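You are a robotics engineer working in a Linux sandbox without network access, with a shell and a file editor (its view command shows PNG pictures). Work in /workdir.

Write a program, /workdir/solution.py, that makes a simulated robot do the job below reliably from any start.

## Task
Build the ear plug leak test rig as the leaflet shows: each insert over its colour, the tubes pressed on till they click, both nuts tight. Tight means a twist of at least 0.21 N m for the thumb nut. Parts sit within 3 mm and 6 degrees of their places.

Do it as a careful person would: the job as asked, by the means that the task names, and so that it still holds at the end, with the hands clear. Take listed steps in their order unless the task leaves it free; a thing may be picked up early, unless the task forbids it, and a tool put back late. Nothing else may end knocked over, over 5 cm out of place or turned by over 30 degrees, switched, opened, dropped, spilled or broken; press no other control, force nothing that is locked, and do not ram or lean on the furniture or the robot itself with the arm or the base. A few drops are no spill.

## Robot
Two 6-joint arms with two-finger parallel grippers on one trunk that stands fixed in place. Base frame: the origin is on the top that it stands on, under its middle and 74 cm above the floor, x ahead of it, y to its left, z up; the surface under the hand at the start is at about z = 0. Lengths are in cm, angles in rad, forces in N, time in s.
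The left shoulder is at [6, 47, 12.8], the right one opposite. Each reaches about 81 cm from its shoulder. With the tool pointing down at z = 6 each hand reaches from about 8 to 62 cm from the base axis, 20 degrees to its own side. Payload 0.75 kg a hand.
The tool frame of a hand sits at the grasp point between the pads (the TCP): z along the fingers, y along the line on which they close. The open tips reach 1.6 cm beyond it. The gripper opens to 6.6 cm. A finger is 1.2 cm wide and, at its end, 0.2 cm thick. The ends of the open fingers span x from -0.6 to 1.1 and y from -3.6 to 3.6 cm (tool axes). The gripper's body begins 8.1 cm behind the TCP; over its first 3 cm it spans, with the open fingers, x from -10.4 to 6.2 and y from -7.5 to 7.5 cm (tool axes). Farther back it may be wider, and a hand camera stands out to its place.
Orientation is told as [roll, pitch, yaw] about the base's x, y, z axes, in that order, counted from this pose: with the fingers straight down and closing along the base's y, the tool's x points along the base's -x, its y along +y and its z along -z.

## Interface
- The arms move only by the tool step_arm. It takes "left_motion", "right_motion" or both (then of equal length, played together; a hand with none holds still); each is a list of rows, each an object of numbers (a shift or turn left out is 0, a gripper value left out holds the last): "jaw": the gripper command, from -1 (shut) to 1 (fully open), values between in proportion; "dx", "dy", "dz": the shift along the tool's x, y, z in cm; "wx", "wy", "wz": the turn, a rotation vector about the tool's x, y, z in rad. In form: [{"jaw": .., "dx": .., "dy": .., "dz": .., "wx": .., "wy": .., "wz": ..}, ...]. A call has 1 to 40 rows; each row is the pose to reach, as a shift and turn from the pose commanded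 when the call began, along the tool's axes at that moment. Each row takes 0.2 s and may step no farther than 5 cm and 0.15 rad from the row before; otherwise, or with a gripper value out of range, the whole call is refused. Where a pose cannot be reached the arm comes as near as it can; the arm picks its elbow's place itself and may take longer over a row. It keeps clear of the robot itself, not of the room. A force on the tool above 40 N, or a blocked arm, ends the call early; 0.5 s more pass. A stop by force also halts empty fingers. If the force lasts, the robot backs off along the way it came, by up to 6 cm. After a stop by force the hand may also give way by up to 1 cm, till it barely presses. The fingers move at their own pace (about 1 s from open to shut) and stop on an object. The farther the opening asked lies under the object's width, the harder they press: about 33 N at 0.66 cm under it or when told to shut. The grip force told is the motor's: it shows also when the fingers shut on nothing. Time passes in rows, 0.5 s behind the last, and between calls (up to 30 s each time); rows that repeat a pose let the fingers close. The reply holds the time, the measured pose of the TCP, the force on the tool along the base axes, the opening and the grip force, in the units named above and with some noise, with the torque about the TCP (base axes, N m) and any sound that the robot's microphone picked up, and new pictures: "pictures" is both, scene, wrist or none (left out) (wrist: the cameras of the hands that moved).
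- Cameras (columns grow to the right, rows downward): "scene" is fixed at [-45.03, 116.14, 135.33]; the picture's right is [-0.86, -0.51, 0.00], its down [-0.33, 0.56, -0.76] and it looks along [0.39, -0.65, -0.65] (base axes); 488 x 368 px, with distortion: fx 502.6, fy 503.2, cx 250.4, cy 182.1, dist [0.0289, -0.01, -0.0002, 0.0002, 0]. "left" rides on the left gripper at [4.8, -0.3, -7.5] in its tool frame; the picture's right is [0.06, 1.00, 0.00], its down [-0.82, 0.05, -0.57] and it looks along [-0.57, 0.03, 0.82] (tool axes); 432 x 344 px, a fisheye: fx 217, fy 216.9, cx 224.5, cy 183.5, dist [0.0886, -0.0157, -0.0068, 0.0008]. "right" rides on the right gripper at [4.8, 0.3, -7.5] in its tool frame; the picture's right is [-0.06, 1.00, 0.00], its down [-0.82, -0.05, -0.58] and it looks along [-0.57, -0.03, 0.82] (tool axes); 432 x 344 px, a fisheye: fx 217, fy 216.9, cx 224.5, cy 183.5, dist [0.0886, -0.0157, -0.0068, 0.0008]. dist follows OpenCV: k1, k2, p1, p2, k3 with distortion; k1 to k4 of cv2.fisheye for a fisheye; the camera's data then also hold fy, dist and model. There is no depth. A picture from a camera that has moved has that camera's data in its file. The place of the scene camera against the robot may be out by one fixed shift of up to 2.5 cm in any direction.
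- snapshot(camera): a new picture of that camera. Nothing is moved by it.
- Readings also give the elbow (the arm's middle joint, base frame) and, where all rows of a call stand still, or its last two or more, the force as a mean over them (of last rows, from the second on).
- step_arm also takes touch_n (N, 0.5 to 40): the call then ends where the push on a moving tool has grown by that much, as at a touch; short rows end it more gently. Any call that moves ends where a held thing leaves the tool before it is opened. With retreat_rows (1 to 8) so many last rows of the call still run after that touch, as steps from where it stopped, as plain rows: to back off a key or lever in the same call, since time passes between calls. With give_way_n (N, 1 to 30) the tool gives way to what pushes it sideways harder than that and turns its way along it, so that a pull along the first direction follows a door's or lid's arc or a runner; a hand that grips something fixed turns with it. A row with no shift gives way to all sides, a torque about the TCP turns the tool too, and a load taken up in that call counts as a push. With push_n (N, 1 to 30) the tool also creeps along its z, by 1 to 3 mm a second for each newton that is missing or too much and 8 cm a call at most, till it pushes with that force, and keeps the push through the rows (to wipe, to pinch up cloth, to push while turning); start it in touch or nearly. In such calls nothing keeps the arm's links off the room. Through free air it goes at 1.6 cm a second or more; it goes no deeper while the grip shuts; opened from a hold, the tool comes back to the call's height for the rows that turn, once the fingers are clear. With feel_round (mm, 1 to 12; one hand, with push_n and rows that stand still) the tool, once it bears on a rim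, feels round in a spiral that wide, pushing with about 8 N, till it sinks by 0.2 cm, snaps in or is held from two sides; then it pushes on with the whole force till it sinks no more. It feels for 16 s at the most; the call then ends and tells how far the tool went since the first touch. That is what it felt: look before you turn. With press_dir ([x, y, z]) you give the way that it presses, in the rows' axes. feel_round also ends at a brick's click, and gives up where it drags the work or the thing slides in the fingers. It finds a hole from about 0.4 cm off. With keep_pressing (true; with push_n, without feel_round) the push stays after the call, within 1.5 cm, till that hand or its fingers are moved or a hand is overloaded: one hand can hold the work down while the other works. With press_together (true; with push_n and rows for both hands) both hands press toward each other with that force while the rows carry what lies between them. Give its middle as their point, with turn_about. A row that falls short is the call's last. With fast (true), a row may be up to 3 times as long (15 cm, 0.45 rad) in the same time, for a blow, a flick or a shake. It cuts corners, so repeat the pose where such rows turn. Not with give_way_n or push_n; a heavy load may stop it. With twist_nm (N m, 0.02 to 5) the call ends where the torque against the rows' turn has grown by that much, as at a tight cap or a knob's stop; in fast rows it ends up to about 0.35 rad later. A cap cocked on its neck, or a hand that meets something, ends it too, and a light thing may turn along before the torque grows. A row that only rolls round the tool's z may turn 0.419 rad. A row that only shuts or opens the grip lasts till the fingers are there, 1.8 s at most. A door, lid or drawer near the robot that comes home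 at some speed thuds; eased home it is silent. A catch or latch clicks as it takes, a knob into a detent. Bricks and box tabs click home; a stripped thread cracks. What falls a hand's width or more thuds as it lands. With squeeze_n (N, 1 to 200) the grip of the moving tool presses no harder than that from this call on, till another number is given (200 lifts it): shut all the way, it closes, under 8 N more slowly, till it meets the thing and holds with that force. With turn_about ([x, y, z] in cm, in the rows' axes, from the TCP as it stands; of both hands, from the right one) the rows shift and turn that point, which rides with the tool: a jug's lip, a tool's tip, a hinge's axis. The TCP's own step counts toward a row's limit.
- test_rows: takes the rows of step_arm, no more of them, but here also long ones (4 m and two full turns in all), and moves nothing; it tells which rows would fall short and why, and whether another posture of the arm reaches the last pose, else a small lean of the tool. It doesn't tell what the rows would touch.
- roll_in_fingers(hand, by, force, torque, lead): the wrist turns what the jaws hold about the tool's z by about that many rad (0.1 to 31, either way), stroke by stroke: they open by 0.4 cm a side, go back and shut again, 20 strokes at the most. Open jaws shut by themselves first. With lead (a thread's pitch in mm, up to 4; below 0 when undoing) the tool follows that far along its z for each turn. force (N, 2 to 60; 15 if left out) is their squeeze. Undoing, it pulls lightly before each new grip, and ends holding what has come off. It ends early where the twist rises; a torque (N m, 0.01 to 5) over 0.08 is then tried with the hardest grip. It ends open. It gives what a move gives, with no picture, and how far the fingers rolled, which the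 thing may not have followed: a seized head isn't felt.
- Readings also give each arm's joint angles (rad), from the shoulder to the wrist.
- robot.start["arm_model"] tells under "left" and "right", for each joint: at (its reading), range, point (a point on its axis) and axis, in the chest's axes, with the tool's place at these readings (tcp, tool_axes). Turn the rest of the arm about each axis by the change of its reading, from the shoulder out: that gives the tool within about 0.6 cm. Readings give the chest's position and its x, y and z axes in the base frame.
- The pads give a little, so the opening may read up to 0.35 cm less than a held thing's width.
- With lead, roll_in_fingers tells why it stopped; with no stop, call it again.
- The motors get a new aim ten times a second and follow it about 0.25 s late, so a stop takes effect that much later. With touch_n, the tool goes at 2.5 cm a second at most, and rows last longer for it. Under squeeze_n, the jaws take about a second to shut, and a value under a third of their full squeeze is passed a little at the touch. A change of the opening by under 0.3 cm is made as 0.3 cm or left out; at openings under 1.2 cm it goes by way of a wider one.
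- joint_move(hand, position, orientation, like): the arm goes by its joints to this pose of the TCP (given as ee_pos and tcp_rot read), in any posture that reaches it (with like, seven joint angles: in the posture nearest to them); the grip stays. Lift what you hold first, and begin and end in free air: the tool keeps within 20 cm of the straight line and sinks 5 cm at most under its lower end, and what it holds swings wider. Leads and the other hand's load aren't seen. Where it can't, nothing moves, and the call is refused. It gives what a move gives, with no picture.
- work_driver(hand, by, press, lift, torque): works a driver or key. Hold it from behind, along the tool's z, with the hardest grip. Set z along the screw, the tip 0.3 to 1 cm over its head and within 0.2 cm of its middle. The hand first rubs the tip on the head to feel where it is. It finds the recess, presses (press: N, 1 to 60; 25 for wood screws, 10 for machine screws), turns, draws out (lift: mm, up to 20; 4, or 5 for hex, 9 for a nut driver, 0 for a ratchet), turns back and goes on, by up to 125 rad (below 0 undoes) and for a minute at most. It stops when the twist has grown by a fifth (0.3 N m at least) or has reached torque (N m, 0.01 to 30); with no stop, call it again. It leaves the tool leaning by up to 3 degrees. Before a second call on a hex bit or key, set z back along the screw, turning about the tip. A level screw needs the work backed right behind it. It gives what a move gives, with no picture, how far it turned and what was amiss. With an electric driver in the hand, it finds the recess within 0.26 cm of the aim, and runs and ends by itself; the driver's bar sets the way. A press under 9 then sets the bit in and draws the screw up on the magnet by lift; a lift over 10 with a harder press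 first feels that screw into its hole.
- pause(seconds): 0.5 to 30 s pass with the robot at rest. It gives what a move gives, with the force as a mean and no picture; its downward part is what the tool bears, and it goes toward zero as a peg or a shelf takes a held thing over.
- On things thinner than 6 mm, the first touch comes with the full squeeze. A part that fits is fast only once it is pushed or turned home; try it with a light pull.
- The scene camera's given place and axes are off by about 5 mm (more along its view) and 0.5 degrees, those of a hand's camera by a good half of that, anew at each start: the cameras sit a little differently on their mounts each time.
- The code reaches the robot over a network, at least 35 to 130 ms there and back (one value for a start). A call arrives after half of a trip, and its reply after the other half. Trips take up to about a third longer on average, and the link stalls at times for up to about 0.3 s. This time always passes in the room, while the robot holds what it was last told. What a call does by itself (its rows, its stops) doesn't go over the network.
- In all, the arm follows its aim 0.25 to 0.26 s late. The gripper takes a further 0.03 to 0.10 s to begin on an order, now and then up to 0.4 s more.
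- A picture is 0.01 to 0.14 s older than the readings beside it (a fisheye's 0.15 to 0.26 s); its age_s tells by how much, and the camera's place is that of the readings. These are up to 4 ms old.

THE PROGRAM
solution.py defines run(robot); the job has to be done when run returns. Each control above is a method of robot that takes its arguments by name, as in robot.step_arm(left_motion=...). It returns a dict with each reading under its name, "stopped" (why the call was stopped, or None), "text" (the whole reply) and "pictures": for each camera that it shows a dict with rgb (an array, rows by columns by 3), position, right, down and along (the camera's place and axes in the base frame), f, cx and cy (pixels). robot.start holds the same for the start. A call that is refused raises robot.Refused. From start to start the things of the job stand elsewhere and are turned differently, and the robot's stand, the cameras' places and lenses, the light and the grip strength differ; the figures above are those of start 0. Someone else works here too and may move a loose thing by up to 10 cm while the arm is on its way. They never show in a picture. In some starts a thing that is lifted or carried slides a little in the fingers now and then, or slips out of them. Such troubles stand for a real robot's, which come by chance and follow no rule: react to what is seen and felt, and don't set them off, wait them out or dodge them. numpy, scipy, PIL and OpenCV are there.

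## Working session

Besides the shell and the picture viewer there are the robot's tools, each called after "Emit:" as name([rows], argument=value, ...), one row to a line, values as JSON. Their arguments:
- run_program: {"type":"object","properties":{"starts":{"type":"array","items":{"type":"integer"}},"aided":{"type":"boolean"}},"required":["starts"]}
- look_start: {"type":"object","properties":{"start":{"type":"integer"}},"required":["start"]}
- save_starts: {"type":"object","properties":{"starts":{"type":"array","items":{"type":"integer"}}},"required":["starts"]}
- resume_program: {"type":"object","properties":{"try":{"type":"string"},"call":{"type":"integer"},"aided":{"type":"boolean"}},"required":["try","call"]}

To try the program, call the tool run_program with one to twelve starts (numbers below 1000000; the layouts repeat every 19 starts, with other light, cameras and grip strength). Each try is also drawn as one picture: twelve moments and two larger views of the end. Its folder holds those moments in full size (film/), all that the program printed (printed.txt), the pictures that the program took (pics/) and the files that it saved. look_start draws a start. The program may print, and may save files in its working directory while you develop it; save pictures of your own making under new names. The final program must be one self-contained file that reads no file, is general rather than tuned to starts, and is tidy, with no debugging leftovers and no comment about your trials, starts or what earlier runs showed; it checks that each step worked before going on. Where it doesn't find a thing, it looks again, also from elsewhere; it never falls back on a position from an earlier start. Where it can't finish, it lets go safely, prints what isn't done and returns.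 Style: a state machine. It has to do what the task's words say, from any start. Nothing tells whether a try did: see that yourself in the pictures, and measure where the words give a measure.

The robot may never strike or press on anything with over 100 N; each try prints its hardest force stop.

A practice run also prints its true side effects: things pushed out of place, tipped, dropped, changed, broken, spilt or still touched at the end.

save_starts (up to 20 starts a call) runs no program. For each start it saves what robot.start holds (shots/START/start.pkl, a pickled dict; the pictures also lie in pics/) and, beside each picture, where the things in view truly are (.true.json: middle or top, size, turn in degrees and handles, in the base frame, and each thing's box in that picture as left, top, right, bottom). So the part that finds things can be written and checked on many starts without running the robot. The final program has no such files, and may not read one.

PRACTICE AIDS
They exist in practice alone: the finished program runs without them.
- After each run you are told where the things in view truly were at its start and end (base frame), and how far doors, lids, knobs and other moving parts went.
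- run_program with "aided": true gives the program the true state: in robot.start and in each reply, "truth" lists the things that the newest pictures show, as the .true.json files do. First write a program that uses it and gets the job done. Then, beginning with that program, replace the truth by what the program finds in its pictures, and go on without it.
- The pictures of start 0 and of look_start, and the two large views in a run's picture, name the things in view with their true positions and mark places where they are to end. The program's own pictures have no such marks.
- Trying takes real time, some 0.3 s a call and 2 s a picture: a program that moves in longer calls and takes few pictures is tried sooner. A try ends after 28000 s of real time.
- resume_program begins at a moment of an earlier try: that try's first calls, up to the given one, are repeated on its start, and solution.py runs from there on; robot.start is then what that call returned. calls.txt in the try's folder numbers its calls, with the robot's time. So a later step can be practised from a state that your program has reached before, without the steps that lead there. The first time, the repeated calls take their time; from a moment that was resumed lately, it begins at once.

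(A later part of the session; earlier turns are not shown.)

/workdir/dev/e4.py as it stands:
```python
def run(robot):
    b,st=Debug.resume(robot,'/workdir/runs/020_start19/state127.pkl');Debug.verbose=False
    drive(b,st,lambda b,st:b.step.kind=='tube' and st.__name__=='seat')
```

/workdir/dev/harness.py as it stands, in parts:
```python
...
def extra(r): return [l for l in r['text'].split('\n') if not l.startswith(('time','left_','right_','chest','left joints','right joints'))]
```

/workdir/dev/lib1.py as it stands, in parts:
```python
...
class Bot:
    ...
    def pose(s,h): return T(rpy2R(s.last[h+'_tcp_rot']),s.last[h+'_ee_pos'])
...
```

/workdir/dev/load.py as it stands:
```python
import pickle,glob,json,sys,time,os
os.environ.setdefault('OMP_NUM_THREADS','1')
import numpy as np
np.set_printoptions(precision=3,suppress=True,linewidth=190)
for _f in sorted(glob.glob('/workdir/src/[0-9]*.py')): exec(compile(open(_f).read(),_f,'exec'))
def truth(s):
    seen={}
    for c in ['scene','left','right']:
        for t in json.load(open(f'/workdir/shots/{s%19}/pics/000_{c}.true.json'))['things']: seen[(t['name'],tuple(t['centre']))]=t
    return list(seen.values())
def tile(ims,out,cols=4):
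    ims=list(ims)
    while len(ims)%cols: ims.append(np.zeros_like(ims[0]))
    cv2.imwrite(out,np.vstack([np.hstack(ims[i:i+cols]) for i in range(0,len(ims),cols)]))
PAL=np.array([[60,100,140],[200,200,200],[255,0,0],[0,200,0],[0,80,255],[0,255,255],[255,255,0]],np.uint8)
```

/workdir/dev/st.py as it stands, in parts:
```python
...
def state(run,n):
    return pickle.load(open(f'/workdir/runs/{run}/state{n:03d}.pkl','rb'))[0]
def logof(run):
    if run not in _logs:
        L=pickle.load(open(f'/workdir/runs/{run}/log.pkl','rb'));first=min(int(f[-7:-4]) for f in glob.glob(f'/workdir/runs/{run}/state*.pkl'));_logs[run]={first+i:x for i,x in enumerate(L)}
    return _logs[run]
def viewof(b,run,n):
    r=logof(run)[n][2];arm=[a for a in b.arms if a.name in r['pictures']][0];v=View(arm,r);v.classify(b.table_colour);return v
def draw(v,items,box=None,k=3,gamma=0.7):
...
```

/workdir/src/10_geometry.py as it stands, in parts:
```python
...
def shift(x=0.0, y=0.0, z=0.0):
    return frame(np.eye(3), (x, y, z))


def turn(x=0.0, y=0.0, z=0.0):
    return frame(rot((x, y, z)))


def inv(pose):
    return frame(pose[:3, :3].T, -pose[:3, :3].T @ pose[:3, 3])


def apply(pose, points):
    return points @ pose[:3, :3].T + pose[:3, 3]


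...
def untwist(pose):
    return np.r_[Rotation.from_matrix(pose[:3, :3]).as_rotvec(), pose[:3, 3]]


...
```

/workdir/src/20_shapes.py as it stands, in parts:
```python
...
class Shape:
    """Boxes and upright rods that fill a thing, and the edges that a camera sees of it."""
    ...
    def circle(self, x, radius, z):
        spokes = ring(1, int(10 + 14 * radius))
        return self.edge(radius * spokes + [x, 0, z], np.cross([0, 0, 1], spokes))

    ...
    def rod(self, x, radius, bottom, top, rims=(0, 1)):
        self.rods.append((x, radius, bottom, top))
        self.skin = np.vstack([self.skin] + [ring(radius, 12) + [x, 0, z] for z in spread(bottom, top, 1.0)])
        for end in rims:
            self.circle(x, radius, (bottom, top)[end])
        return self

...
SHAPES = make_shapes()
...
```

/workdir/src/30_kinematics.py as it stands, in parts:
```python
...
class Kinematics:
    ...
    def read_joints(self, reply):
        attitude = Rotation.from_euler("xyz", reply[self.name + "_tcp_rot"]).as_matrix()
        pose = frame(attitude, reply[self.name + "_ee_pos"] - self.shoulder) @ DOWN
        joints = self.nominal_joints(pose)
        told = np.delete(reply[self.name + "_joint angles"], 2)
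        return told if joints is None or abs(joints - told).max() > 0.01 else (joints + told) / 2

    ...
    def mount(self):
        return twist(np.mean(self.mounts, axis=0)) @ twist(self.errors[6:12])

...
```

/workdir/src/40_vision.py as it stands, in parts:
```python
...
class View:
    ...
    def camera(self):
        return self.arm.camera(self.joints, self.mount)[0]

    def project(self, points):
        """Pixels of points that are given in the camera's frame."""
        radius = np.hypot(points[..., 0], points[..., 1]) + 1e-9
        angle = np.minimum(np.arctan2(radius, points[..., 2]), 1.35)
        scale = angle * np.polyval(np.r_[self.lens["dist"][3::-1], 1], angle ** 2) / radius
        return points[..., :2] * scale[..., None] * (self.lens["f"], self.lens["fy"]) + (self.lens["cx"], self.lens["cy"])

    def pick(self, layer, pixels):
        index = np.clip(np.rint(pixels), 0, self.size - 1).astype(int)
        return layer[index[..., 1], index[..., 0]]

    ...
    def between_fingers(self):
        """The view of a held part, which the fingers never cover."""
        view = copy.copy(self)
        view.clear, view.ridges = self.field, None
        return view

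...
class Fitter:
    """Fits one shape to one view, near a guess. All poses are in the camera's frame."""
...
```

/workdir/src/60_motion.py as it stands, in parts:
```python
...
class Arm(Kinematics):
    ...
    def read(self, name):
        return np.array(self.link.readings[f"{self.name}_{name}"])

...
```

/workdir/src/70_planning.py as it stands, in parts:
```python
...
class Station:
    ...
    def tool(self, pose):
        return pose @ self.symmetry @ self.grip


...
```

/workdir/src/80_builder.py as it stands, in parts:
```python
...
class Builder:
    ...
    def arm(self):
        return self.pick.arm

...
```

```bash
cd /workdir && cat src/80_builder.py dev/dbg.py dev/e4.py dev/e3.py dev/st.py dev/build.py
```

```text
# ------------------------------------------------------------------------------------ the job

@dataclass
class Step:
    """One part's way into the rig."""
    kind: str
    tone: str
    seat: np.ndarray  # its pose on the base
    ledges: tuple     # the heights above that at which it may catch on a rim

    def __str__(self):
        return f"{self.tone} insert" if self.kind == "insert" else f"{self.kind} at x = {self.seat[0, 3]:.1f}"


STEPS = [Step("tray", "grey", shift(z=BASE_TOP), (0.4,))]
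STEPS += [Step("deck", "grey", shift(z=5.6), (POST_TOP - 5.6, THREAD_END - 5.6))]
STEPS += [Step("insert", colour, shift(x=x, z=5.6), (1.0,)) for colour, x in LABELS.items()]
STEPS += [Step("tube", "grey", shift(x=x, z=7.8), (1.1,)) for x in LABELS.values()]
STEPS += [Step("bar", "grey", shift(z=15.8), (POST_TOP - 15.8, THREAD_END - 15.8))]
STEPS += [Step("nut", "brass", shift(x=x, z=POST_TOP - 0.2), (0.2,)) for x in POSTS]
FEET = {kind: np.array([[-x, 0, 0], [x, 0, 0]]) for kind, x in (("tray", 7.8), ("deck", POSTS[1]), ("bar", POSTS[1]))}
PECKS = np.vstack([np.zeros((2, 3)), ring(0.07, 4), np.zeros(3), ring(0.14, 5)])[:, :2]
# Tool poses of the left arm from which its camera sees the table: position, yaw, pitch.
SURVEY = [((36, 32, 27), 0.0, -0.15), ((18, 28, 27), -0.2, -0.3), ((17, 9, 27), -0.5, -0.15), ((22, 7, 27), 0.1, 0.35),
          ((31, 9, 27), -0.3, 0.0), ((31, 13, 26), -1.5, 0.3), ((39, 17, 27), -2.2, 0.2), ((44, 20, 28), -0.7, 0.1)]
PARKING = ((30, 44, 28), 0.0, 0.0)


def mirrored(arm, position, yaw, pitch):
    return pointing_down(np.multiply(position, (1, arm.side, 1)), yaw * arm.side, pitch)


class Builder:
    """The state machine. Each state is a method that gives the next state."""

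    def __init__(self, robot):
        self.link = Link(robot)
        self.arms = [Arm(name, self.link) for name in ("left", "right")]
        self.world = World(self.arms)
        self.todo = list(STEPS)
        self.table_colour = self.space = None
        self.part = self.pick = self.drop = None  # the part at hand, and where it is taken and left
        self.spot = None                          # its place on the table, if it goes there first
        self.grip = None                          # the tool in the part's frame, while it is held

    @property
    def step(self):
        return self.todo[0]

    @property
    def arm(self):
        return self.pick.arm

    def load(self):
        return None if self.grip is None else apply(inv(self.grip), self.part.shape.skin)

    # -- moving and looking

    def travel(self, arm, goal):
        opening = arm.read("gripper_width")
        reply = arm.glide(self.space.route(arm, arm.joints, goal, opening, self.load()))
        if reply["stopped"]:
            raise Setback("stopped on the way: " + reply["stopped"])

    def park(self, arm):
        goal = arm.joints_for(mirrored(arm, *PARKING))
        if abs(arm.joints - goal).max() > 0.15:
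            self.travel(arm, goal)

    def take_view(self, arm):
        view = View(arm, arm.rest(5, picture=True))
        if self.table_colour is not None:
            view.classify(self.table_colour)
        return view

    def look(self, arm):
        """Takes a picture, measures what the hand holds and checks the table. Gives the things it showed."""
        self.view = view = self.take_view(arm)
        if self.grip is not None:
            self.measure_grip(view)
        return self.world.update(view)

    def measure_grip(self, view):
        to_camera = inv(view.arm.mount())
        held = inv(self.grip)
        centred = shift(held[0, 3], 0, held[2, 3]) @ turn(y=np.arctan2(held[0, 2], held[2, 2]))
        fitter = Fitter(view.between_fingers(), self.part.shape, self.part.tone, to_camera @ centred,
                        to_camera @ shift(z=1.0), (0.01, 0.1, 0.01, 0.3, 0.05, 0.3))
        fit = fitter.run()
        if not fit.good():
            raise Setback("the part does not show in the hand")
        self.grip = inv(view.arm.mount() @ fit.pose)
        view.loads = [(self.part.shape, fit.pose)]

    def vantage(self, arm, near):
        """Joints close to the pose from which the camera sees much of the base past the load."""
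        options = []
        for radius, lift in itertools.product((0, 5, 10, 15), (0, 4)):
            for offset in ring(radius, 8 if radius else 1):
                joints = arm.joints_for(shift(*offset + (0, 0, lift)) @ near)
                if joints is not None and self.space.clearance(arm, joints, WIDTH[self.part.kind], self.load()) >= FREE_AIR:
                    fitter = self.world.fitter(self.view, self.world.base, camera=arm.tool(joints) @ arm.mount())
                    options.append((min(len(fitter.edges(fitter.guess)[0]), 220) - 4 * (radius + lift), joints))
        return max(options, key=lambda option: option[0])[1] if options else None

    # -- states

    def survey(self):
        views = []
        for arm in self.arms:
            x, y, _ = arm.tool(arm.joints)[:3, 3]
            if abs(y) < 20:
                arm.glide([arm.joints_for(pointing_down((x - 2, y + 3 * arm.side, 26)))])
            arm.glide([arm.joints_for(mirrored(arm, *PARKING))], jaw=1)
        for arm in self.arms:
            for pose in SURVEY:
                arm.glide([arm.joints_for(mirrored(arm, *pose))])
                views.append(self.take_view(arm))
            arm.glide([arm.joints_for(mirrored(arm, *PARKING))])
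        self.table_colour = np.median(np.vstack([view.colour[:140][view.clear[:140]][::7] for view in views]), axis=0)
        for view in views:
            view.classify(self.table_colour)
        self.world.find_base(views)
        self.world.resight(views)
        self.world.detect(views, INVENTORY)
        for arm in self.arms:
            arm.mount_doubt = 8
        for view in views:
            view.clear = view.clear_of_fingers()
        self.world.resight(views)
        return self.plan

    def plan(self):
        step, world = self.step, self.world
        seat = world.base.pose @ step.seat
        parts = [body for body in world.bodies if (body.kind, body.tone) == (step.kind, step.tone) and body.seat is None]
        if not parts:
            raise Setback("the part is not in sight")
        plans = []
        for part in parts:
            space = Space([body for body in world.bodies if body is not part])
            picks = space.stations(self.arms, step.kind, part.pose, LIFT, GRIPS[step.kind])
            grips = GRIPS[step.kind][:1] if step.kind == "nut" else GRIPS[step.kind]
            drops = space.stations(self.arms, step.kind, seat, step.ledges[0] + 1.0, grips)
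            plans.append((space.direct(picks, drops), part, space, picks, drops))
        (cost, self.pick, self.drop), self.part, self.space, picks, drops = min(plans, key=lambda plan: plan[0][0])
        self.spot = None
        if self.pick is None:
            self.pick, self.drop, self.spot = self.space.relay(step.kind, picks, drops)
        return self.approach

    def approach(self):
        for arm in self.arms:
            if arm is not self.arm:
                self.park(arm)
        before = self.part.pose
        self.travel(self.arm, self.pick.top)
        self.arm.set_opening(FULL_OPENING, 3)
        shown = self.look(self.arm)
        if self.part not in shown or norm(untwist(inv(before) @ self.part.pose)[3:]) > 0.6:
            raise Setback("the part is not where it was")
        return self.grasp

    def grasp(self):
        arm, kind = self.arm, self.part.kind
        tool = self.pick.tool(self.part.pose)
        arm.straight(shift(z=self.pick.height) @ tool, 1.0, jaw=min(2 * (WIDTH[kind] + 1.6) / FULL_OPENING - 1, 1))
        for height in (3.0, 1.0, 0.35, 0.0):
            arm.straight(shift(z=height) @ tool, 0.5)
        arm.set_opening(0, 8)
        if abs(arm.read("gripper_width") - WIDTH[kind] + 0.15) > 0.45:
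            raise Setback("the fingers did not close on the part")
        self.world.remove(self.part)
        self.grip = inv(self.part.pose @ self.pick.symmetry) @ arm.tool(arm.joints)
        arm.straight(shift(z=self.pick.height) @ tool, 1.0)
        self.look(arm)
        return self.carry

    def place(self):
        return self.world.base.pose @ self.step.seat if self.spot is None else self.spot

    def goal(self):
        """The tool's pose with the part in its next place."""
        return self.place() @ self.drop.symmetry @ self.grip

    def carry(self):
        arm = self.arm
        if self.spot is None:
            joints = self.vantage(arm, arm.tool(self.drop.top))
            if joints is not None:
                self.travel(arm, joints)
                self.look(arm)
        joints = arm.joints_for(shift(z=self.drop.height) @ self.goal(), margin=0)
        self.travel(arm, self.drop.top if joints is None else joints)
        self.look(arm)
        return self.seat

    def misses(self, offset=(0, 0)):
        """From where each foot of the held part is to stand to where it is."""
        feet = apply(inv(self.grip), FEET.get(self.part.kind, np.zeros((1, 3))))
        return apply(self.arm.tool(self.arm.joints), feet) - apply(shift(*offset) @ self.goal(), feet)

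    def height(self):
        return self.misses()[:, 2].mean()

    def move_to(self, height, step=0.2, **options):
        return self.arm.straight(shift(z=height) @ self.goal(), step, **options)

    def hover(self, height, offset=(0, 0)):
        for _ in range(6):
            self.arm.nudge(shift(*offset, height) @ self.goal())
            if norm((self.misses(offset) - (0, 0, height)) * (1, 1, 0.4)).max() < 0.05:
                break

    def peck(self, ledge, attempt):
        """Comes straight down on a rim from just above it; a little to the side on later attempts."""
        offset = PECKS[attempt]
        self.hover(ledge + 0.2, offset)
        for depth in (-0.05, 0.1, 0.3):
            self.arm.nudge(shift(*offset, ledge - depth) @ self.goal(), learn=depth < 0.2)

    def tip_in(self, ledge, attempt):
        """Dips one side of a plate's holes past the step on the posts, slides up to them and levels it."""
        side, along, place = (-1) ** attempt, (0, 0.06, -0.06)[attempt // 2 % 3], self.place()
        for roll, across, depth in ((0.035, -0.08, -0.2), (0.035, -0.08, 0.15), (0.03, 0.12, 0.25), (0, 0.05, 0.35)):
            pose = place @ shift(along, side * across, ledge - depth) @ turn(x=side * roll) @ inv(place) @ self.goal()
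            self.arm.straight(pose, 0.1 if across < 0 else 0.03, learn=depth < 0)

    def feel_past(self, ledge, way):
        """Lowers the part past a rim that may catch it."""
        self.move_to(ledge + 0.6, 0.6)
        for attempt in range(len(PECKS)):
            way(ledge, attempt)
            self.look(self.arm)
            if self.misses()[:, 2].max() < ledge - 0.11:
                return
        raise Setback("the part does not go in")

    def lower(self):
        """Takes the part down to its place; a plate that tilts and jams is measured and levelled."""
        for _ in range(3):
            for height in spread(0, max(self.height(), 0.01), 1.0)[-2::-1]:
                self.move_to(max(height, 0.05), learn=height > 0)
                if self.height() > height + 0.4:
                    break
            else:
                return
            self.look(self.arm)
            self.move_to(self.height() + 0.3)
        raise Setback("the part is blocked")

    def seat(self):
        if self.spot is None:
            for ledge, way in zip(self.step.ledges, (self.peck, self.tip_in)):
                self.feel_past(ledge, way)
        self.lower()
        return self.release

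    def release(self):
        arm, goal = self.arm, self.goal()
        arm.aim = arm.joints
        arm.set_opening(min(WIDTH[self.part.kind] + 1.6, FULL_OPENING))
        self.part.pose = goal @ inv(self.grip)
        self.part.seat = inv(self.world.base.pose) @ self.part.pose if self.spot is None else None
        self.world.bodies.append(self.part)
        self.grip = None
        arm.straight(shift(z=self.drop.height) @ goal, 0.8)
        self.look(arm)
        if self.spot is None:
            self.todo.pop(0)
        self.space = Space(self.world.bodies)
        return self.plan if self.todo else None


def overlay(b,view,name,extra=(),k=2):
    o=cv2.resize(view.lens['rgb'][...,::-1],None,fx=k,fy=k,interpolation=cv2.INTER_CUBIC);C=inv(view.camera())
    items=[(x.shape,C@x.pose,(0,0,255)) for x in b.world.bodies]+[(s,p,(255,0,255)) for s,p in list(view.loads)+list(extra)]
    for i,(s,p,col) in enumerate(items):
        f=Fitter(view,s,'grey',p,p,np.ones(6),[(a,c) for j,(a,c,_) in enumerate(items) if j!=i])
        for u in f.edges(p)[2]: cv2.circle(o,tuple((((u+.5)*k-.5)*16).astype(int)),10,col,-1,cv2.LINE_AA,4)
    cv2.putText(o,name,(4,16),0,0.6,(0,255,255),1);cv2.imwrite(name+'.jpg',o)
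_straight=Arm.straight
def straight(a,pose,step,**k):
    r=_straight(a,pose,step,**k);M=a.tool(a.joints)
    if Debug.verbose or r['stopped'] or extra(r): print('   #%d z %.2f err'%(a.link.robot.n(),pose[2,3]),((M-pose)[:3,3]*10).round(1),'F',a.read('force'),'w',a.read('gripper_width'),*extra(r))
    return r
Arm.straight=straight
_follow=Arm.follow
def follow(a,path,learn=True,**k):
    r=_follow(a,path,learn,**k)
    if len(path)==36 and not learn: print('   #%d wiggle err'%a.link.robot.n(),((a.tool(a.joints)-a.tool(path[-1]))[:3,3]*10).round(1),'F',a.read('force'),*extra(r))
    return r
Arm.follow=follow
_nudge=Arm.nudge
def nudge(a,pose,learn=True):
    r=_nudge(a,pose,learn)
    if r['stopped'] or extra(r): print('   #%d nudge'%a.link.robot.n(),*extra(r))
    return r
Arm.nudge=nudge
def register():
    m=types.ModuleType(__name__);m.__dict__.update(globals());sys.modules[__name__]=m
class Debug(Builder):
    verbose=True
    def __init__(s,robot):
        s.spy=Spy(robot);super().__init__(s.spy);s.t0=time.time()
    def n(s): return s.spy.n()
    def dump(s,state):
        register();keep=(s.spy,s.space,getattr(s,'view',None));s.spy=s.link.robot=s.space=None
        if keep[2] is not None: s.view=copy.copy(s.view);s.view.slopes=s.view.colour=s.view.ridges=None
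        try: pickle.dump((s,state,keep[0].n()),open('state%03d.pkl'%keep[0].n(),'wb'))
        finally: s.spy,s.space,s.view=keep;s.link.robot=s.spy
    @staticmethod
    def resume(robot,path):
        register();s,state,n=pickle.load(open(path,'rb'));s.spy=s.link.robot=Spy(robot);s.spy.first=n;s.t0=time.time()
        for a in s.arms: a.sag=a.sag*np.ones((2,1))
        s.todo=STEPS[-len(s.todo):]
        s.space=Space([x for x in s.world.bodies if x is not s.part])
        return s,getattr(s,state)
    def look(s,arm):
        g=s.grip;P=s.world.base.pose if s.world.base else None;old=list(s.world.bodies)
        try: shown=super().look(arm)
        finally: overlay(s,s.view,'v%03d'%s.n())
        d=untwist(inv(P)@s.world.base.pose)
        gd=None if g is None else untwist(g@inv(s.grip))*np.r_[[57.3]*3,[10]*3]
        print('   #%d look'%s.n(),''.join(x.kind[0] for x in shown),*(['base d %.1f %.1f %.1f'%(d[3]*10,d[4]*10,np.degrees(d[2]))] if norm(d[3:])>0.03 else []),*(['grip d',gd.round(1)] if g is not None and abs(gd).max()>0.8 else []),*(['miss',(s.misses()*[10,10,1]).round(2).tolist(),'Fz',arm.read('force')[2]] if g is not None and norm(s.misses()[0,:2])<1 else []),*['GONE '+str(x) for x in old if x not in s.world.bodies])
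        return shown
def drive(b,state,stop=lambda b,st:False):
    try:
        while state:
            b.dump(state.__name__)
            if stop(b,state): break
            print('#%d t%.0f/%.0f %s %s'%(b.n(),b.link.readings['time'],time.time()-b.t0,state.__name__,b.step if b.todo else ''),flush=True)
            st=state;state=state()
            if st.__name__=='plan': print('   ',b.arm.name,b.part.centre,'cost %.1f %.1f'%(b.pick.cost,b.drop.cost),'tilt %.0f'%np.degrees(np.arctan2(-b.pick.grip[0,2],-b.pick.grip[2,2])),'h',b.pick.height,b.drop.height,'' if b.spot is None else b.spot[:2,3])
    except Exception: print(traceback.format_exc()[-900:])
    finally: b.spy.save()
def run(robot):
    b,st=Debug.resume(robot,'/workdir/runs/020_start19/state127.pkl');Debug.verbose=False
    drive(b,st,lambda b,st:b.step.kind=='tube' and st.__name__=='seat')
def run(robot):
    import os;print(os.path.exists('/workdir/runs/011_start19/log.pkl'))
    b=Debug(robot);drive(b,b.survey,lambda b,st:b.step.kind=='tube' and st.__name__=='seat')
exec(open('/workdir/dev/replay.py').read().split("if __name__")[0])
import types
_m=types.ModuleType('<run_path>');_m.__dict__.update(globals());sys.modules['<run_path>']=_m
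_logs={}
def state(run,n):
    return pickle.load(open(f'/workdir/runs/{run}/state{n:03d}.pkl','rb'))[0]
def logof(run):
    if run not in _logs:
        L=pickle.load(open(f'/workdir/runs/{run}/log.pkl','rb'));first=min(int(f[-7:-4]) for f in glob.glob(f'/workdir/runs/{run}/state*.pkl'));_logs[run]={first+i:x for i,x in enumerate(L)}
    return _logs[run]
def viewof(b,run,n):
    r=logof(run)[n][2];arm=[a for a in b.arms if a.name in r['pictures']][0];v=View(arm,r);v.classify(b.table_colour);return v
def draw(v,items,box=None,k=3,gamma=0.7):
    o=cv2.resize((255*(v.lens['rgb'][...,::-1]/255.)**gamma).astype(np.uint8),None,fx=k,fy=k,interpolation=cv2.INTER_CUBIC)
    for s,p in items:
        f=Fitter(v,s,'grey',p,p,np.ones(6));_,_,px,nm,_=f.edges(p)
        if not len(px): continue
        off,fd=v.find_edges(px,nm,2)
        for u,a,b_ in zip(px,off,fd): cv2.circle(o,tuple((((u+.5)*k-.5)*16).astype(int)),22,(0,255,255) if b_ and abs(a)<1 else (255,0,255),-1,cv2.LINE_AA,4)
    return o if box is None else o[box[1]*k:box[3]*k,box[0]*k:box[2]*k]
import sys,glob
src=''.join(open(f).read() for f in sorted(glob.glob('/workdir/src/[0-9]*.py'))).rstrip('\n')+'\n'
if len(sys.argv)>1: src+='\n\n'+open('/workdir/dev/harness.py').read()+''.join(open(f).read() for f in sys.argv[1:])
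open('/workdir/solution.py','w').write(src)
print(src.count('\n'),'lines')
```

```bash
cd /workdir && cat dev/harness.py dev/replay.py dev/t8.py; ls runs; ls runs/022_start19 | head -80; grep -n "" runs/022_start19/printed.txt | tail -30
```

```text
import pickle,time,traceback,types,sys,copy
np.set_printoptions(precision=2,suppress=True,linewidth=190)
class Spy:
    def __init__(s,robot): s.robot=robot;s.start=robot.start;s.Refused=robot.Refused;s.log=[('start',{},robot.start)]
    first=0
    def n(s): return s.first+len(s.log)-1
    def __getattr__(s,name):
        def f(**k):
            r=getattr(s.robot,name)(**k);s.log.append((name,k,r));return r
        return f
    def save(s): pickle.dump(s.log,open('log.pkl','wb'))
def extra(r): return [l for l in r['text'].split('\n') if not l.startswith(('time','left_','right_','chest','left joints','right joints'))]
exec(open('/workdir/dev/load.py').read())
exec(open('/workdir/dev/harness.py').read());exec(open('/workdir/dev/dbg.py').read())
Spy.save=lambda s:None
class Fake:
    class Refused(Exception): pass
    def __init__(s,run): s.log=pickle.load(open(run+'/log.pkl','rb'));s.start=s.log[0][2];s.i=0
    def __getattr__(s,name):
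        def f(**k):
            s.i+=1;assert s.log[s.i][0]==name,(s.i,name,s.log[s.i][0]);return s.log[s.i][2]
        return f
if __name__=='__main__':
    import cProfile,pstats
    f=Fake(os.path.abspath(sys.argv[1]));os.makedirs('/tmp/rp',exist_ok=True);os.chdir('/tmp/rp')
    b=Debug(f);b.verbose=False
    drive(b,b.survey,lambda b,st:st.__name__=='plan')
    p=cProfile.Profile();p.enable();drive(b,b.plan);p.disable()
    pstats.Stats(p).sort_stats('cumtime').print_stats(28)
exec(open('/workdir/dev/st.py').read())
R='020_start19';data=[]
for sn,ns,tone in((139,(139,141,143),'blue'),(169,(169,171,173),'orange'),(189,(197,199),'green')):
    b=state(R,sn)
    for n in ns:
        v=viewof(b,R,n).between_fingers();b0=state(R,{139:131,169:161,189:189}[sn]);g=inv(b0.pick.symmetry)@inv(b0.part.pose)@b0.arm.tool(b0.arm.read_joints(logof(R)[{139:137,169:167,189:195}[sn]][2]));print(untwist(inv(b.pick.grip)@g));data.append([v,tone,inv(v.arm.mount())@inv(g),inv(v.arm.mount())@shift(z=1.0),(0.008,0.1,0.008,0.3,0.05,0.3)])
for n,tone in((131,'blue'),(161,'orange'),(189,'green')):
    b=state(R,n);v=viewof(b,R,n);C=inv(v.camera());data.append([v,tone,C@b.part.pose,C@b.part.pose,(0.005,0.005,0.01,0.3,0.3,0.05)])
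def shape(P):
    s=Shape().rod(0,P[0],0,P[1],rims=(0,)).rod(0,P[2],P[1],P[3]).rod(0,P[4],P[3],P[5],rims=(1,)).rod(0,P[8],P[7],4.4,rims=())
    return s.circle(0,P[4]+0.01,P[9]).circle(0,P[4]+0.01,P[10]).circle(0,P[12],P[7])
P=np.array([1.14,1.0,1.89,2.2,1.2,3.15,1.05,3.3,0.27,2.62,2.8,0.57,0.78])
poses=[Fitter(v,SHAPES['insert'],t,g,ax,sg).run(True).pose for v,t,g,ax,sg in data]
def score(P):
    s=shape(P);tot=0
    for (v,t,g,ax,sg),p in zip(data,poses):
        _,_,px,nm,_=Fitter(v,s,t,g,ax,sg).edges(p);off,fd=v.find_edges(px,nm,3);tot+=np.mean(fd*np.exp(-off**2/0.8))
    return tot/len(data)
for it in range(4):
    poses=[Fitter(v,shape(P),t,g,ax,sg).refine(p,(3,2,2)).pose for (v,t,g,ax,sg),p in zip(data,poses)]
    for i in range(len(P)):
        if i in(3,6,11): continue
        c=[P+np.eye(len(P))[i]*d for d in(0,-.02,.02,-.05,.05,-.09,.09)];P=c[np.argmax([score(x) for x in c])]
    print(P,score(P))
ims=[]
for (v,t,g,ax,sg),p in zip(data,poses):
    f=Fitter(v,shape(P),t,g,ax,sg).run(True);print(t,f.count,'%.2f %.2f %.2f'%(f.matched,f.weakest,f.coloured),untwist(inv(ax)@f.pose@inv(g)@ax)*np.r_[[57.3]*3,[10]*3])
    c=v.project(apply(f.pose,np.array([0,0,2.2]))).astype(int);c=np.maximum(c,65);ims.append(draw(v,[(shape(P),f.pose)],(c[0]-65,c[1]-65,c[0]+65,c[1]+65),4))
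tile([ims[i] for i in(0,3,6,8,9,10)],'dev/m.png',3)
002_start15
003_start15
004_start3
005_start3
006_start1
007_start19
007_start21
007_start24
007_start25
007_start27
007_start28
007_start31
007_start33
007_start35
007_start37
008_start19
009_start19
010_start19
011_start19
012_start19
013_start19
014_start19
015_start19
016_start19
017_start19
018_start19
019_start19
020_start19
021_start19
022_start19
calls.txt
film
film.png
log.pkl
pics
printed.txt
solution.py
state127.pkl
state131.pkl
state139.pkl
state143.pkl
state154.pkl
state157.pkl
state160.pkl
state168.pkl
state172.pkl
state179.pkl
state182.pkl
state186.pkl
state194.pkl
state198.pkl
state208.pkl
state211.pkl
state215.pkl
v131.jpg
v139.jpg
v141.jpg
v143.jpg
v153.jpg
v157.jpg
v160.jpg
v168.jpg
v170.jpg
v172.jpg
v178.jpg
v182.jpg
v186.jpg
v194.jpg
v196.jpg
v198.jpg
v207.jpg
v211.jpg
v215.jpg
v223.jpg
30:   #194 look bn
31:#194 t533/115 carry green insert
32:   #196 look bbt miss [[-0.98, -0.67, 3.53]] Fz -4.0
33:   #198 look bbt miss [[-0.94, -0.36, 3.42]] Fz 3.4
34:#198 t544/126 seat green insert
35:   #207 look bt miss [[0.45, -0.03, 0.87]] Fz 0.7
36:#208 t557/139 release green insert
37:   #211 look bbt
38:#211 t563/144 plan tube at x = -5.2
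39:    right [ 17.75 -37.34   1.5 ] cost 0.8 1.1 tilt -58 h 5.5 3.6 
40:#211 t563/148 approach tube at x = -5.2
41:   #215 look bt
42:#215 t584/158 grasp tube at x = -5.2
43:Traceback (most recent call last):
44:  File "solution.py", line 1465, in drive
45:    st=state;state=state()
46:                   ~~~~~^^
47:  File "solution.py", line 1296, in grasp
48:    self.look(arm)
49:    ~~~~~~~~~^^^^^
50:  File "solution.py", line 1453, in look
51:    try: shown=super().look(arm)
52:               ~~~~~~~~~~~~^^^^^
53:  File "solution.py", line 1200, in look
54:    self.measure_grip(view)
55:    ~~~~~~~~~~~~~~~~~^^^^^^
56:  File "solution.py", line 1211, in measure_grip
57:    raise Setback("the part does not show in the hand")
58:<run_path>.Setback: the part does not show in the hand
59:
```

```bash
cd /workdir && cat dev/load.py && cat > dev/t9.py <<'EOF'
exec(open('/workdir/dev/st.py').read())
R='022_start19'
b=state(R,215);v0=viewof(b,R,215);v=viewof(b,R,223).between_fingers()
g=inv(b.pick.symmetry)@inv(b.part.pose)@b.arm.tool(b.arm.read_joints(logof(R)[221][2]))
print(untwist(inv(b.pick.grip)@g))
p=inv(v.arm.mount())@inv(g)
im=draw(v,[],None,3)
im2=draw(v,[(SHAPES['tube'],p)],None,3)
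c=v.project(apply(p,np.array([0,0,4.]))).astype(int);print(c)
cv2.imwrite('dev/m.png',np.hstack([im[:,330:1030],im2[:,330:1030]]))
EOF
python dev/t9.py
```

```text
import pickle,glob,json,sys,time,os
os.environ.setdefault('OMP_NUM_THREADS','1')
import numpy as np
np.set_printoptions(precision=3,suppress=True,linewidth=190)
for _f in sorted(glob.glob('/workdir/src/[0-9]*.py')): exec(compile(open(_f).read(),_f,'exec'))
def truth(s):
    seen={}
    for c in ['scene','left','right']:
        for t in json.load(open(f'/workdir/shots/{s%19}/pics/000_{c}.true.json'))['things']: seen[(t['name'],tuple(t['centre']))]=t
    return list(seen.values())
def tile(ims,out,cols=4):
    ims=list(ims)
    while len(ims)%cols: ims.append(np.zeros_like(ims[0]))
    cv2.imwrite(out,np.vstack([np.hstack(ims[i:i+cols]) for i in range(0,len(ims),cols)]))
PAL=np.array([[60,100,140],[200,200,200],[255,0,0],[0,200,0],[0,80,255],[0,255,255],[255,255,0]],np.uint8)
[-0.   -0.    0.    0.02  0.07 -0.04]
[230 136]
```

View /workdir/dev/m.png

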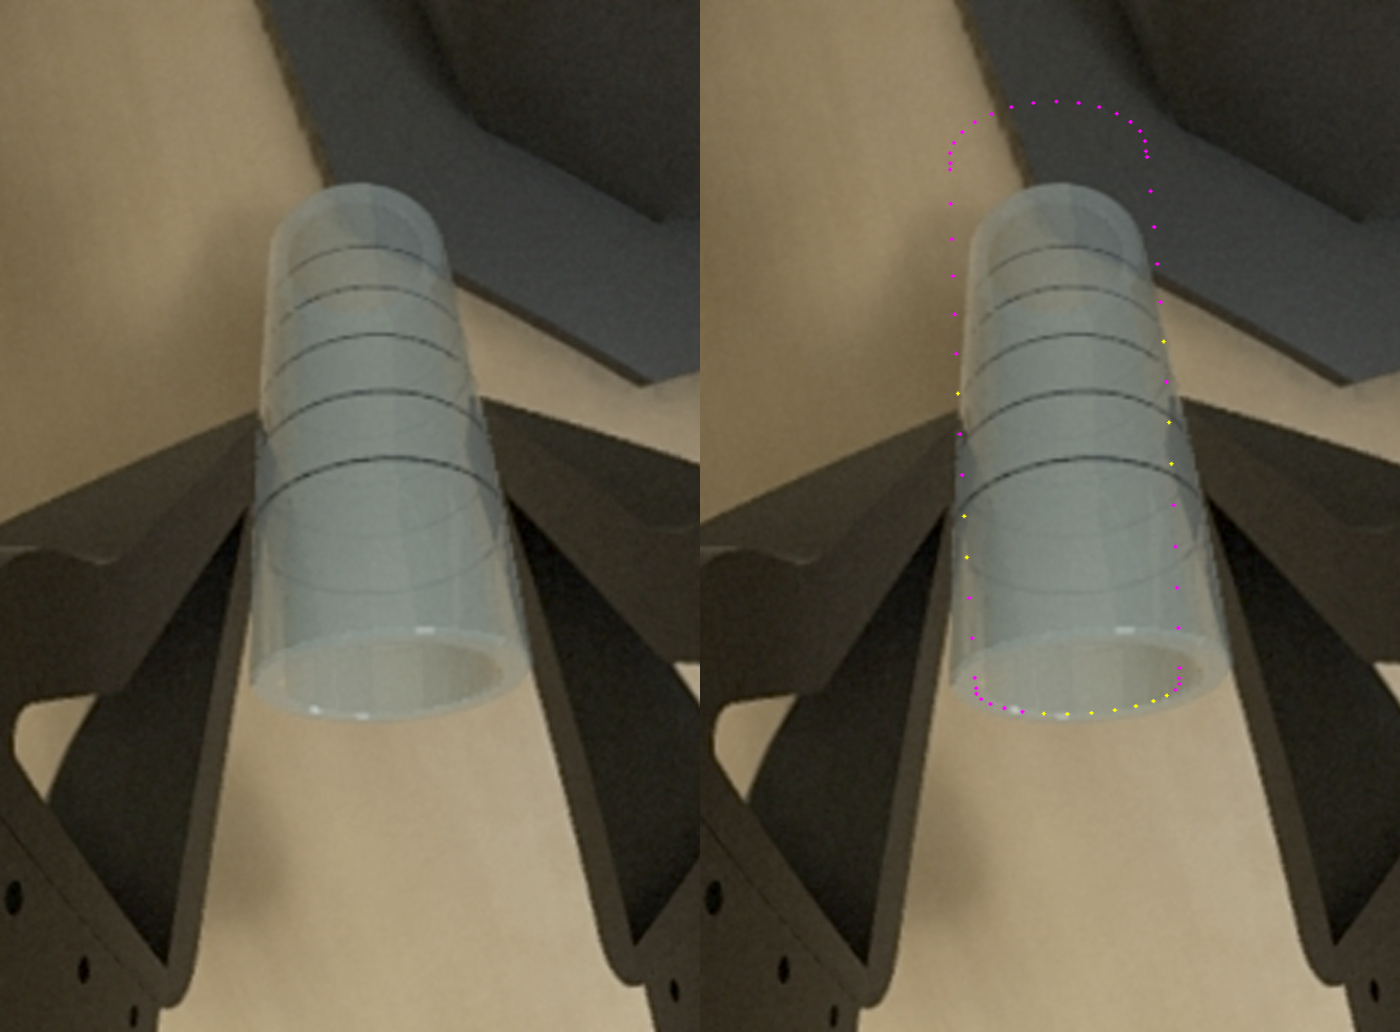

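```bash
cd /workdir && cat >> dev/t9.py <<'EOF'
for n in range(215,224):
    x=logof(R)[n];r=x[2];print(n,x[0],r['time'],b.arm.tool(b.arm.read_joints(r))[:3,3],r['right_force'],r['right_torque'],r['right_gripper_width'],r['right_grasp_force'],extra(r))
S=Shape().rod(0,1.5,0,8.0)
for z in range(2,7): S.circle(0,1.505,z)
S.circle(0,1.23,0).circle(0,1.23,8)
ax=inv(v.arm.mount())@shift(z=0.5)
best=[]
for a in (-.5,-.4,-.3,-.2,0,.2,.3,.4,.5):
    f=Fitter(v,S,'grey',ax@turn(y=a)@inv(ax)@p,ax,(0.01,0.1,0.01,0.3,0.05,0.3)).run(True);print(a,f.count,'%.2f %.2f %.2f'%(f.matched,f.weakest,f.coloured),untwist(inv(ax)@f.pose@inv(p)@ax)*np.r_[[57.3]*3,[10]*3]);best.append(f)
f=max(best,key=lambda f:f.matched*f.count)
cv2.imwrite('dev/m.png',np.hstack([draw(v,[(S,f.pose)],None,3)[:,330:1030],draw(v0,[(S,inv(v0.camera())@b.part.pose)],None,3)[:,330:1030]]))
EOF
python dev/t9.py
```

```text
[-0.   -0.    0.    0.02  0.07 -0.04]
[230 136]
215 step_arm 583.8 [ 18.18 -35.9    7.34] [-0.1, 0.1, 0.8] [0.04, 0.0, 0.04] 6.61 0.1 []
216 step_arm 586.1 [ 18.14 -35.8    7.31] [-2.9, -3.5, 0.5] [0.03, -0.08, 0.08] 4.6 0.1 []
217 step_arm 589.4 [ 18.1  -35.92   4.7 ] [-0.1, 1.0, 2.9] [-0.12, 0.06, -0.02] 4.6 0.0 []
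218 step_arm 591.8 [ 18.12 -35.94   2.9 ] [-0.3, 1.2, 2.0] [-0.1, 0.12, -0.06] 4.6 0.0 []
219 step_arm 594.4 [ 18.13 -35.99   2.15] [0.7, 0.7, 2.7] [-0.08, 0.11, -0.07] 4.6 0.1 []
220 step_arm 596.6 [ 18.02 -35.98   1.85] [0.3, 0.4, 2.4] [-0.05, -0.02, 0.05] 4.6 0.0 []
221 step_arm 598.8 [ 18.02 -35.93   1.84] [-1.8, -3.0, -0.9] [0.15, -0.04, -0.02] 3.08 32.6 []
222 step_arm 601.8 [ 18.12 -35.94   7.21] [-0.4, -0.2, -6.4] [0.17, -0.12, 0.0] 3.08 33.0 []
223 step_arm 603.4 [ 18.12 -35.97   7.29] [0.3, 0.2, -1.5] [-0.02, 0.0, -0.01] 3.08 33.0 []
-0.5 182 0.60 0.53 0.97 [ -0.11 -34.99   0.14   4.61   1.1   -6.39]
-0.4 182 0.62 0.51 0.97 [  0.62 -34.32  -0.62   4.5    0.4   -5.86]
-0.3 182 0.41 0.34 0.97 [ -0.14 -28.39   0.17   2.73  -0.08  -3.77]
-0.2 182 0.58 0.50 0.97 [  0.25 -20.7   -0.28  -4.36   0.79  -1.14]
0 140 0.30 0.28 0.97 [ 0.04 -5.54 -0.05 -1.21  0.31  0.34]
0.2 140 0.21 0.25 0.90 [ 0.25 13.68 -0.51  0.5   0.   -0.95]
0.3 140 0.33 0.28 0.91 [ 0.28 15.35 -0.66  0.1  -0.04 -1.05]
0.4 140 0.26 0.27 0.90 [ 0.08 17.51 -0.25 -0.91 -0.27 -0.1 ]
0.5 146 0.26 0.27 0.88 [-0.06 27.39  0.13 -1.12 -0.79  0.2 ]
```

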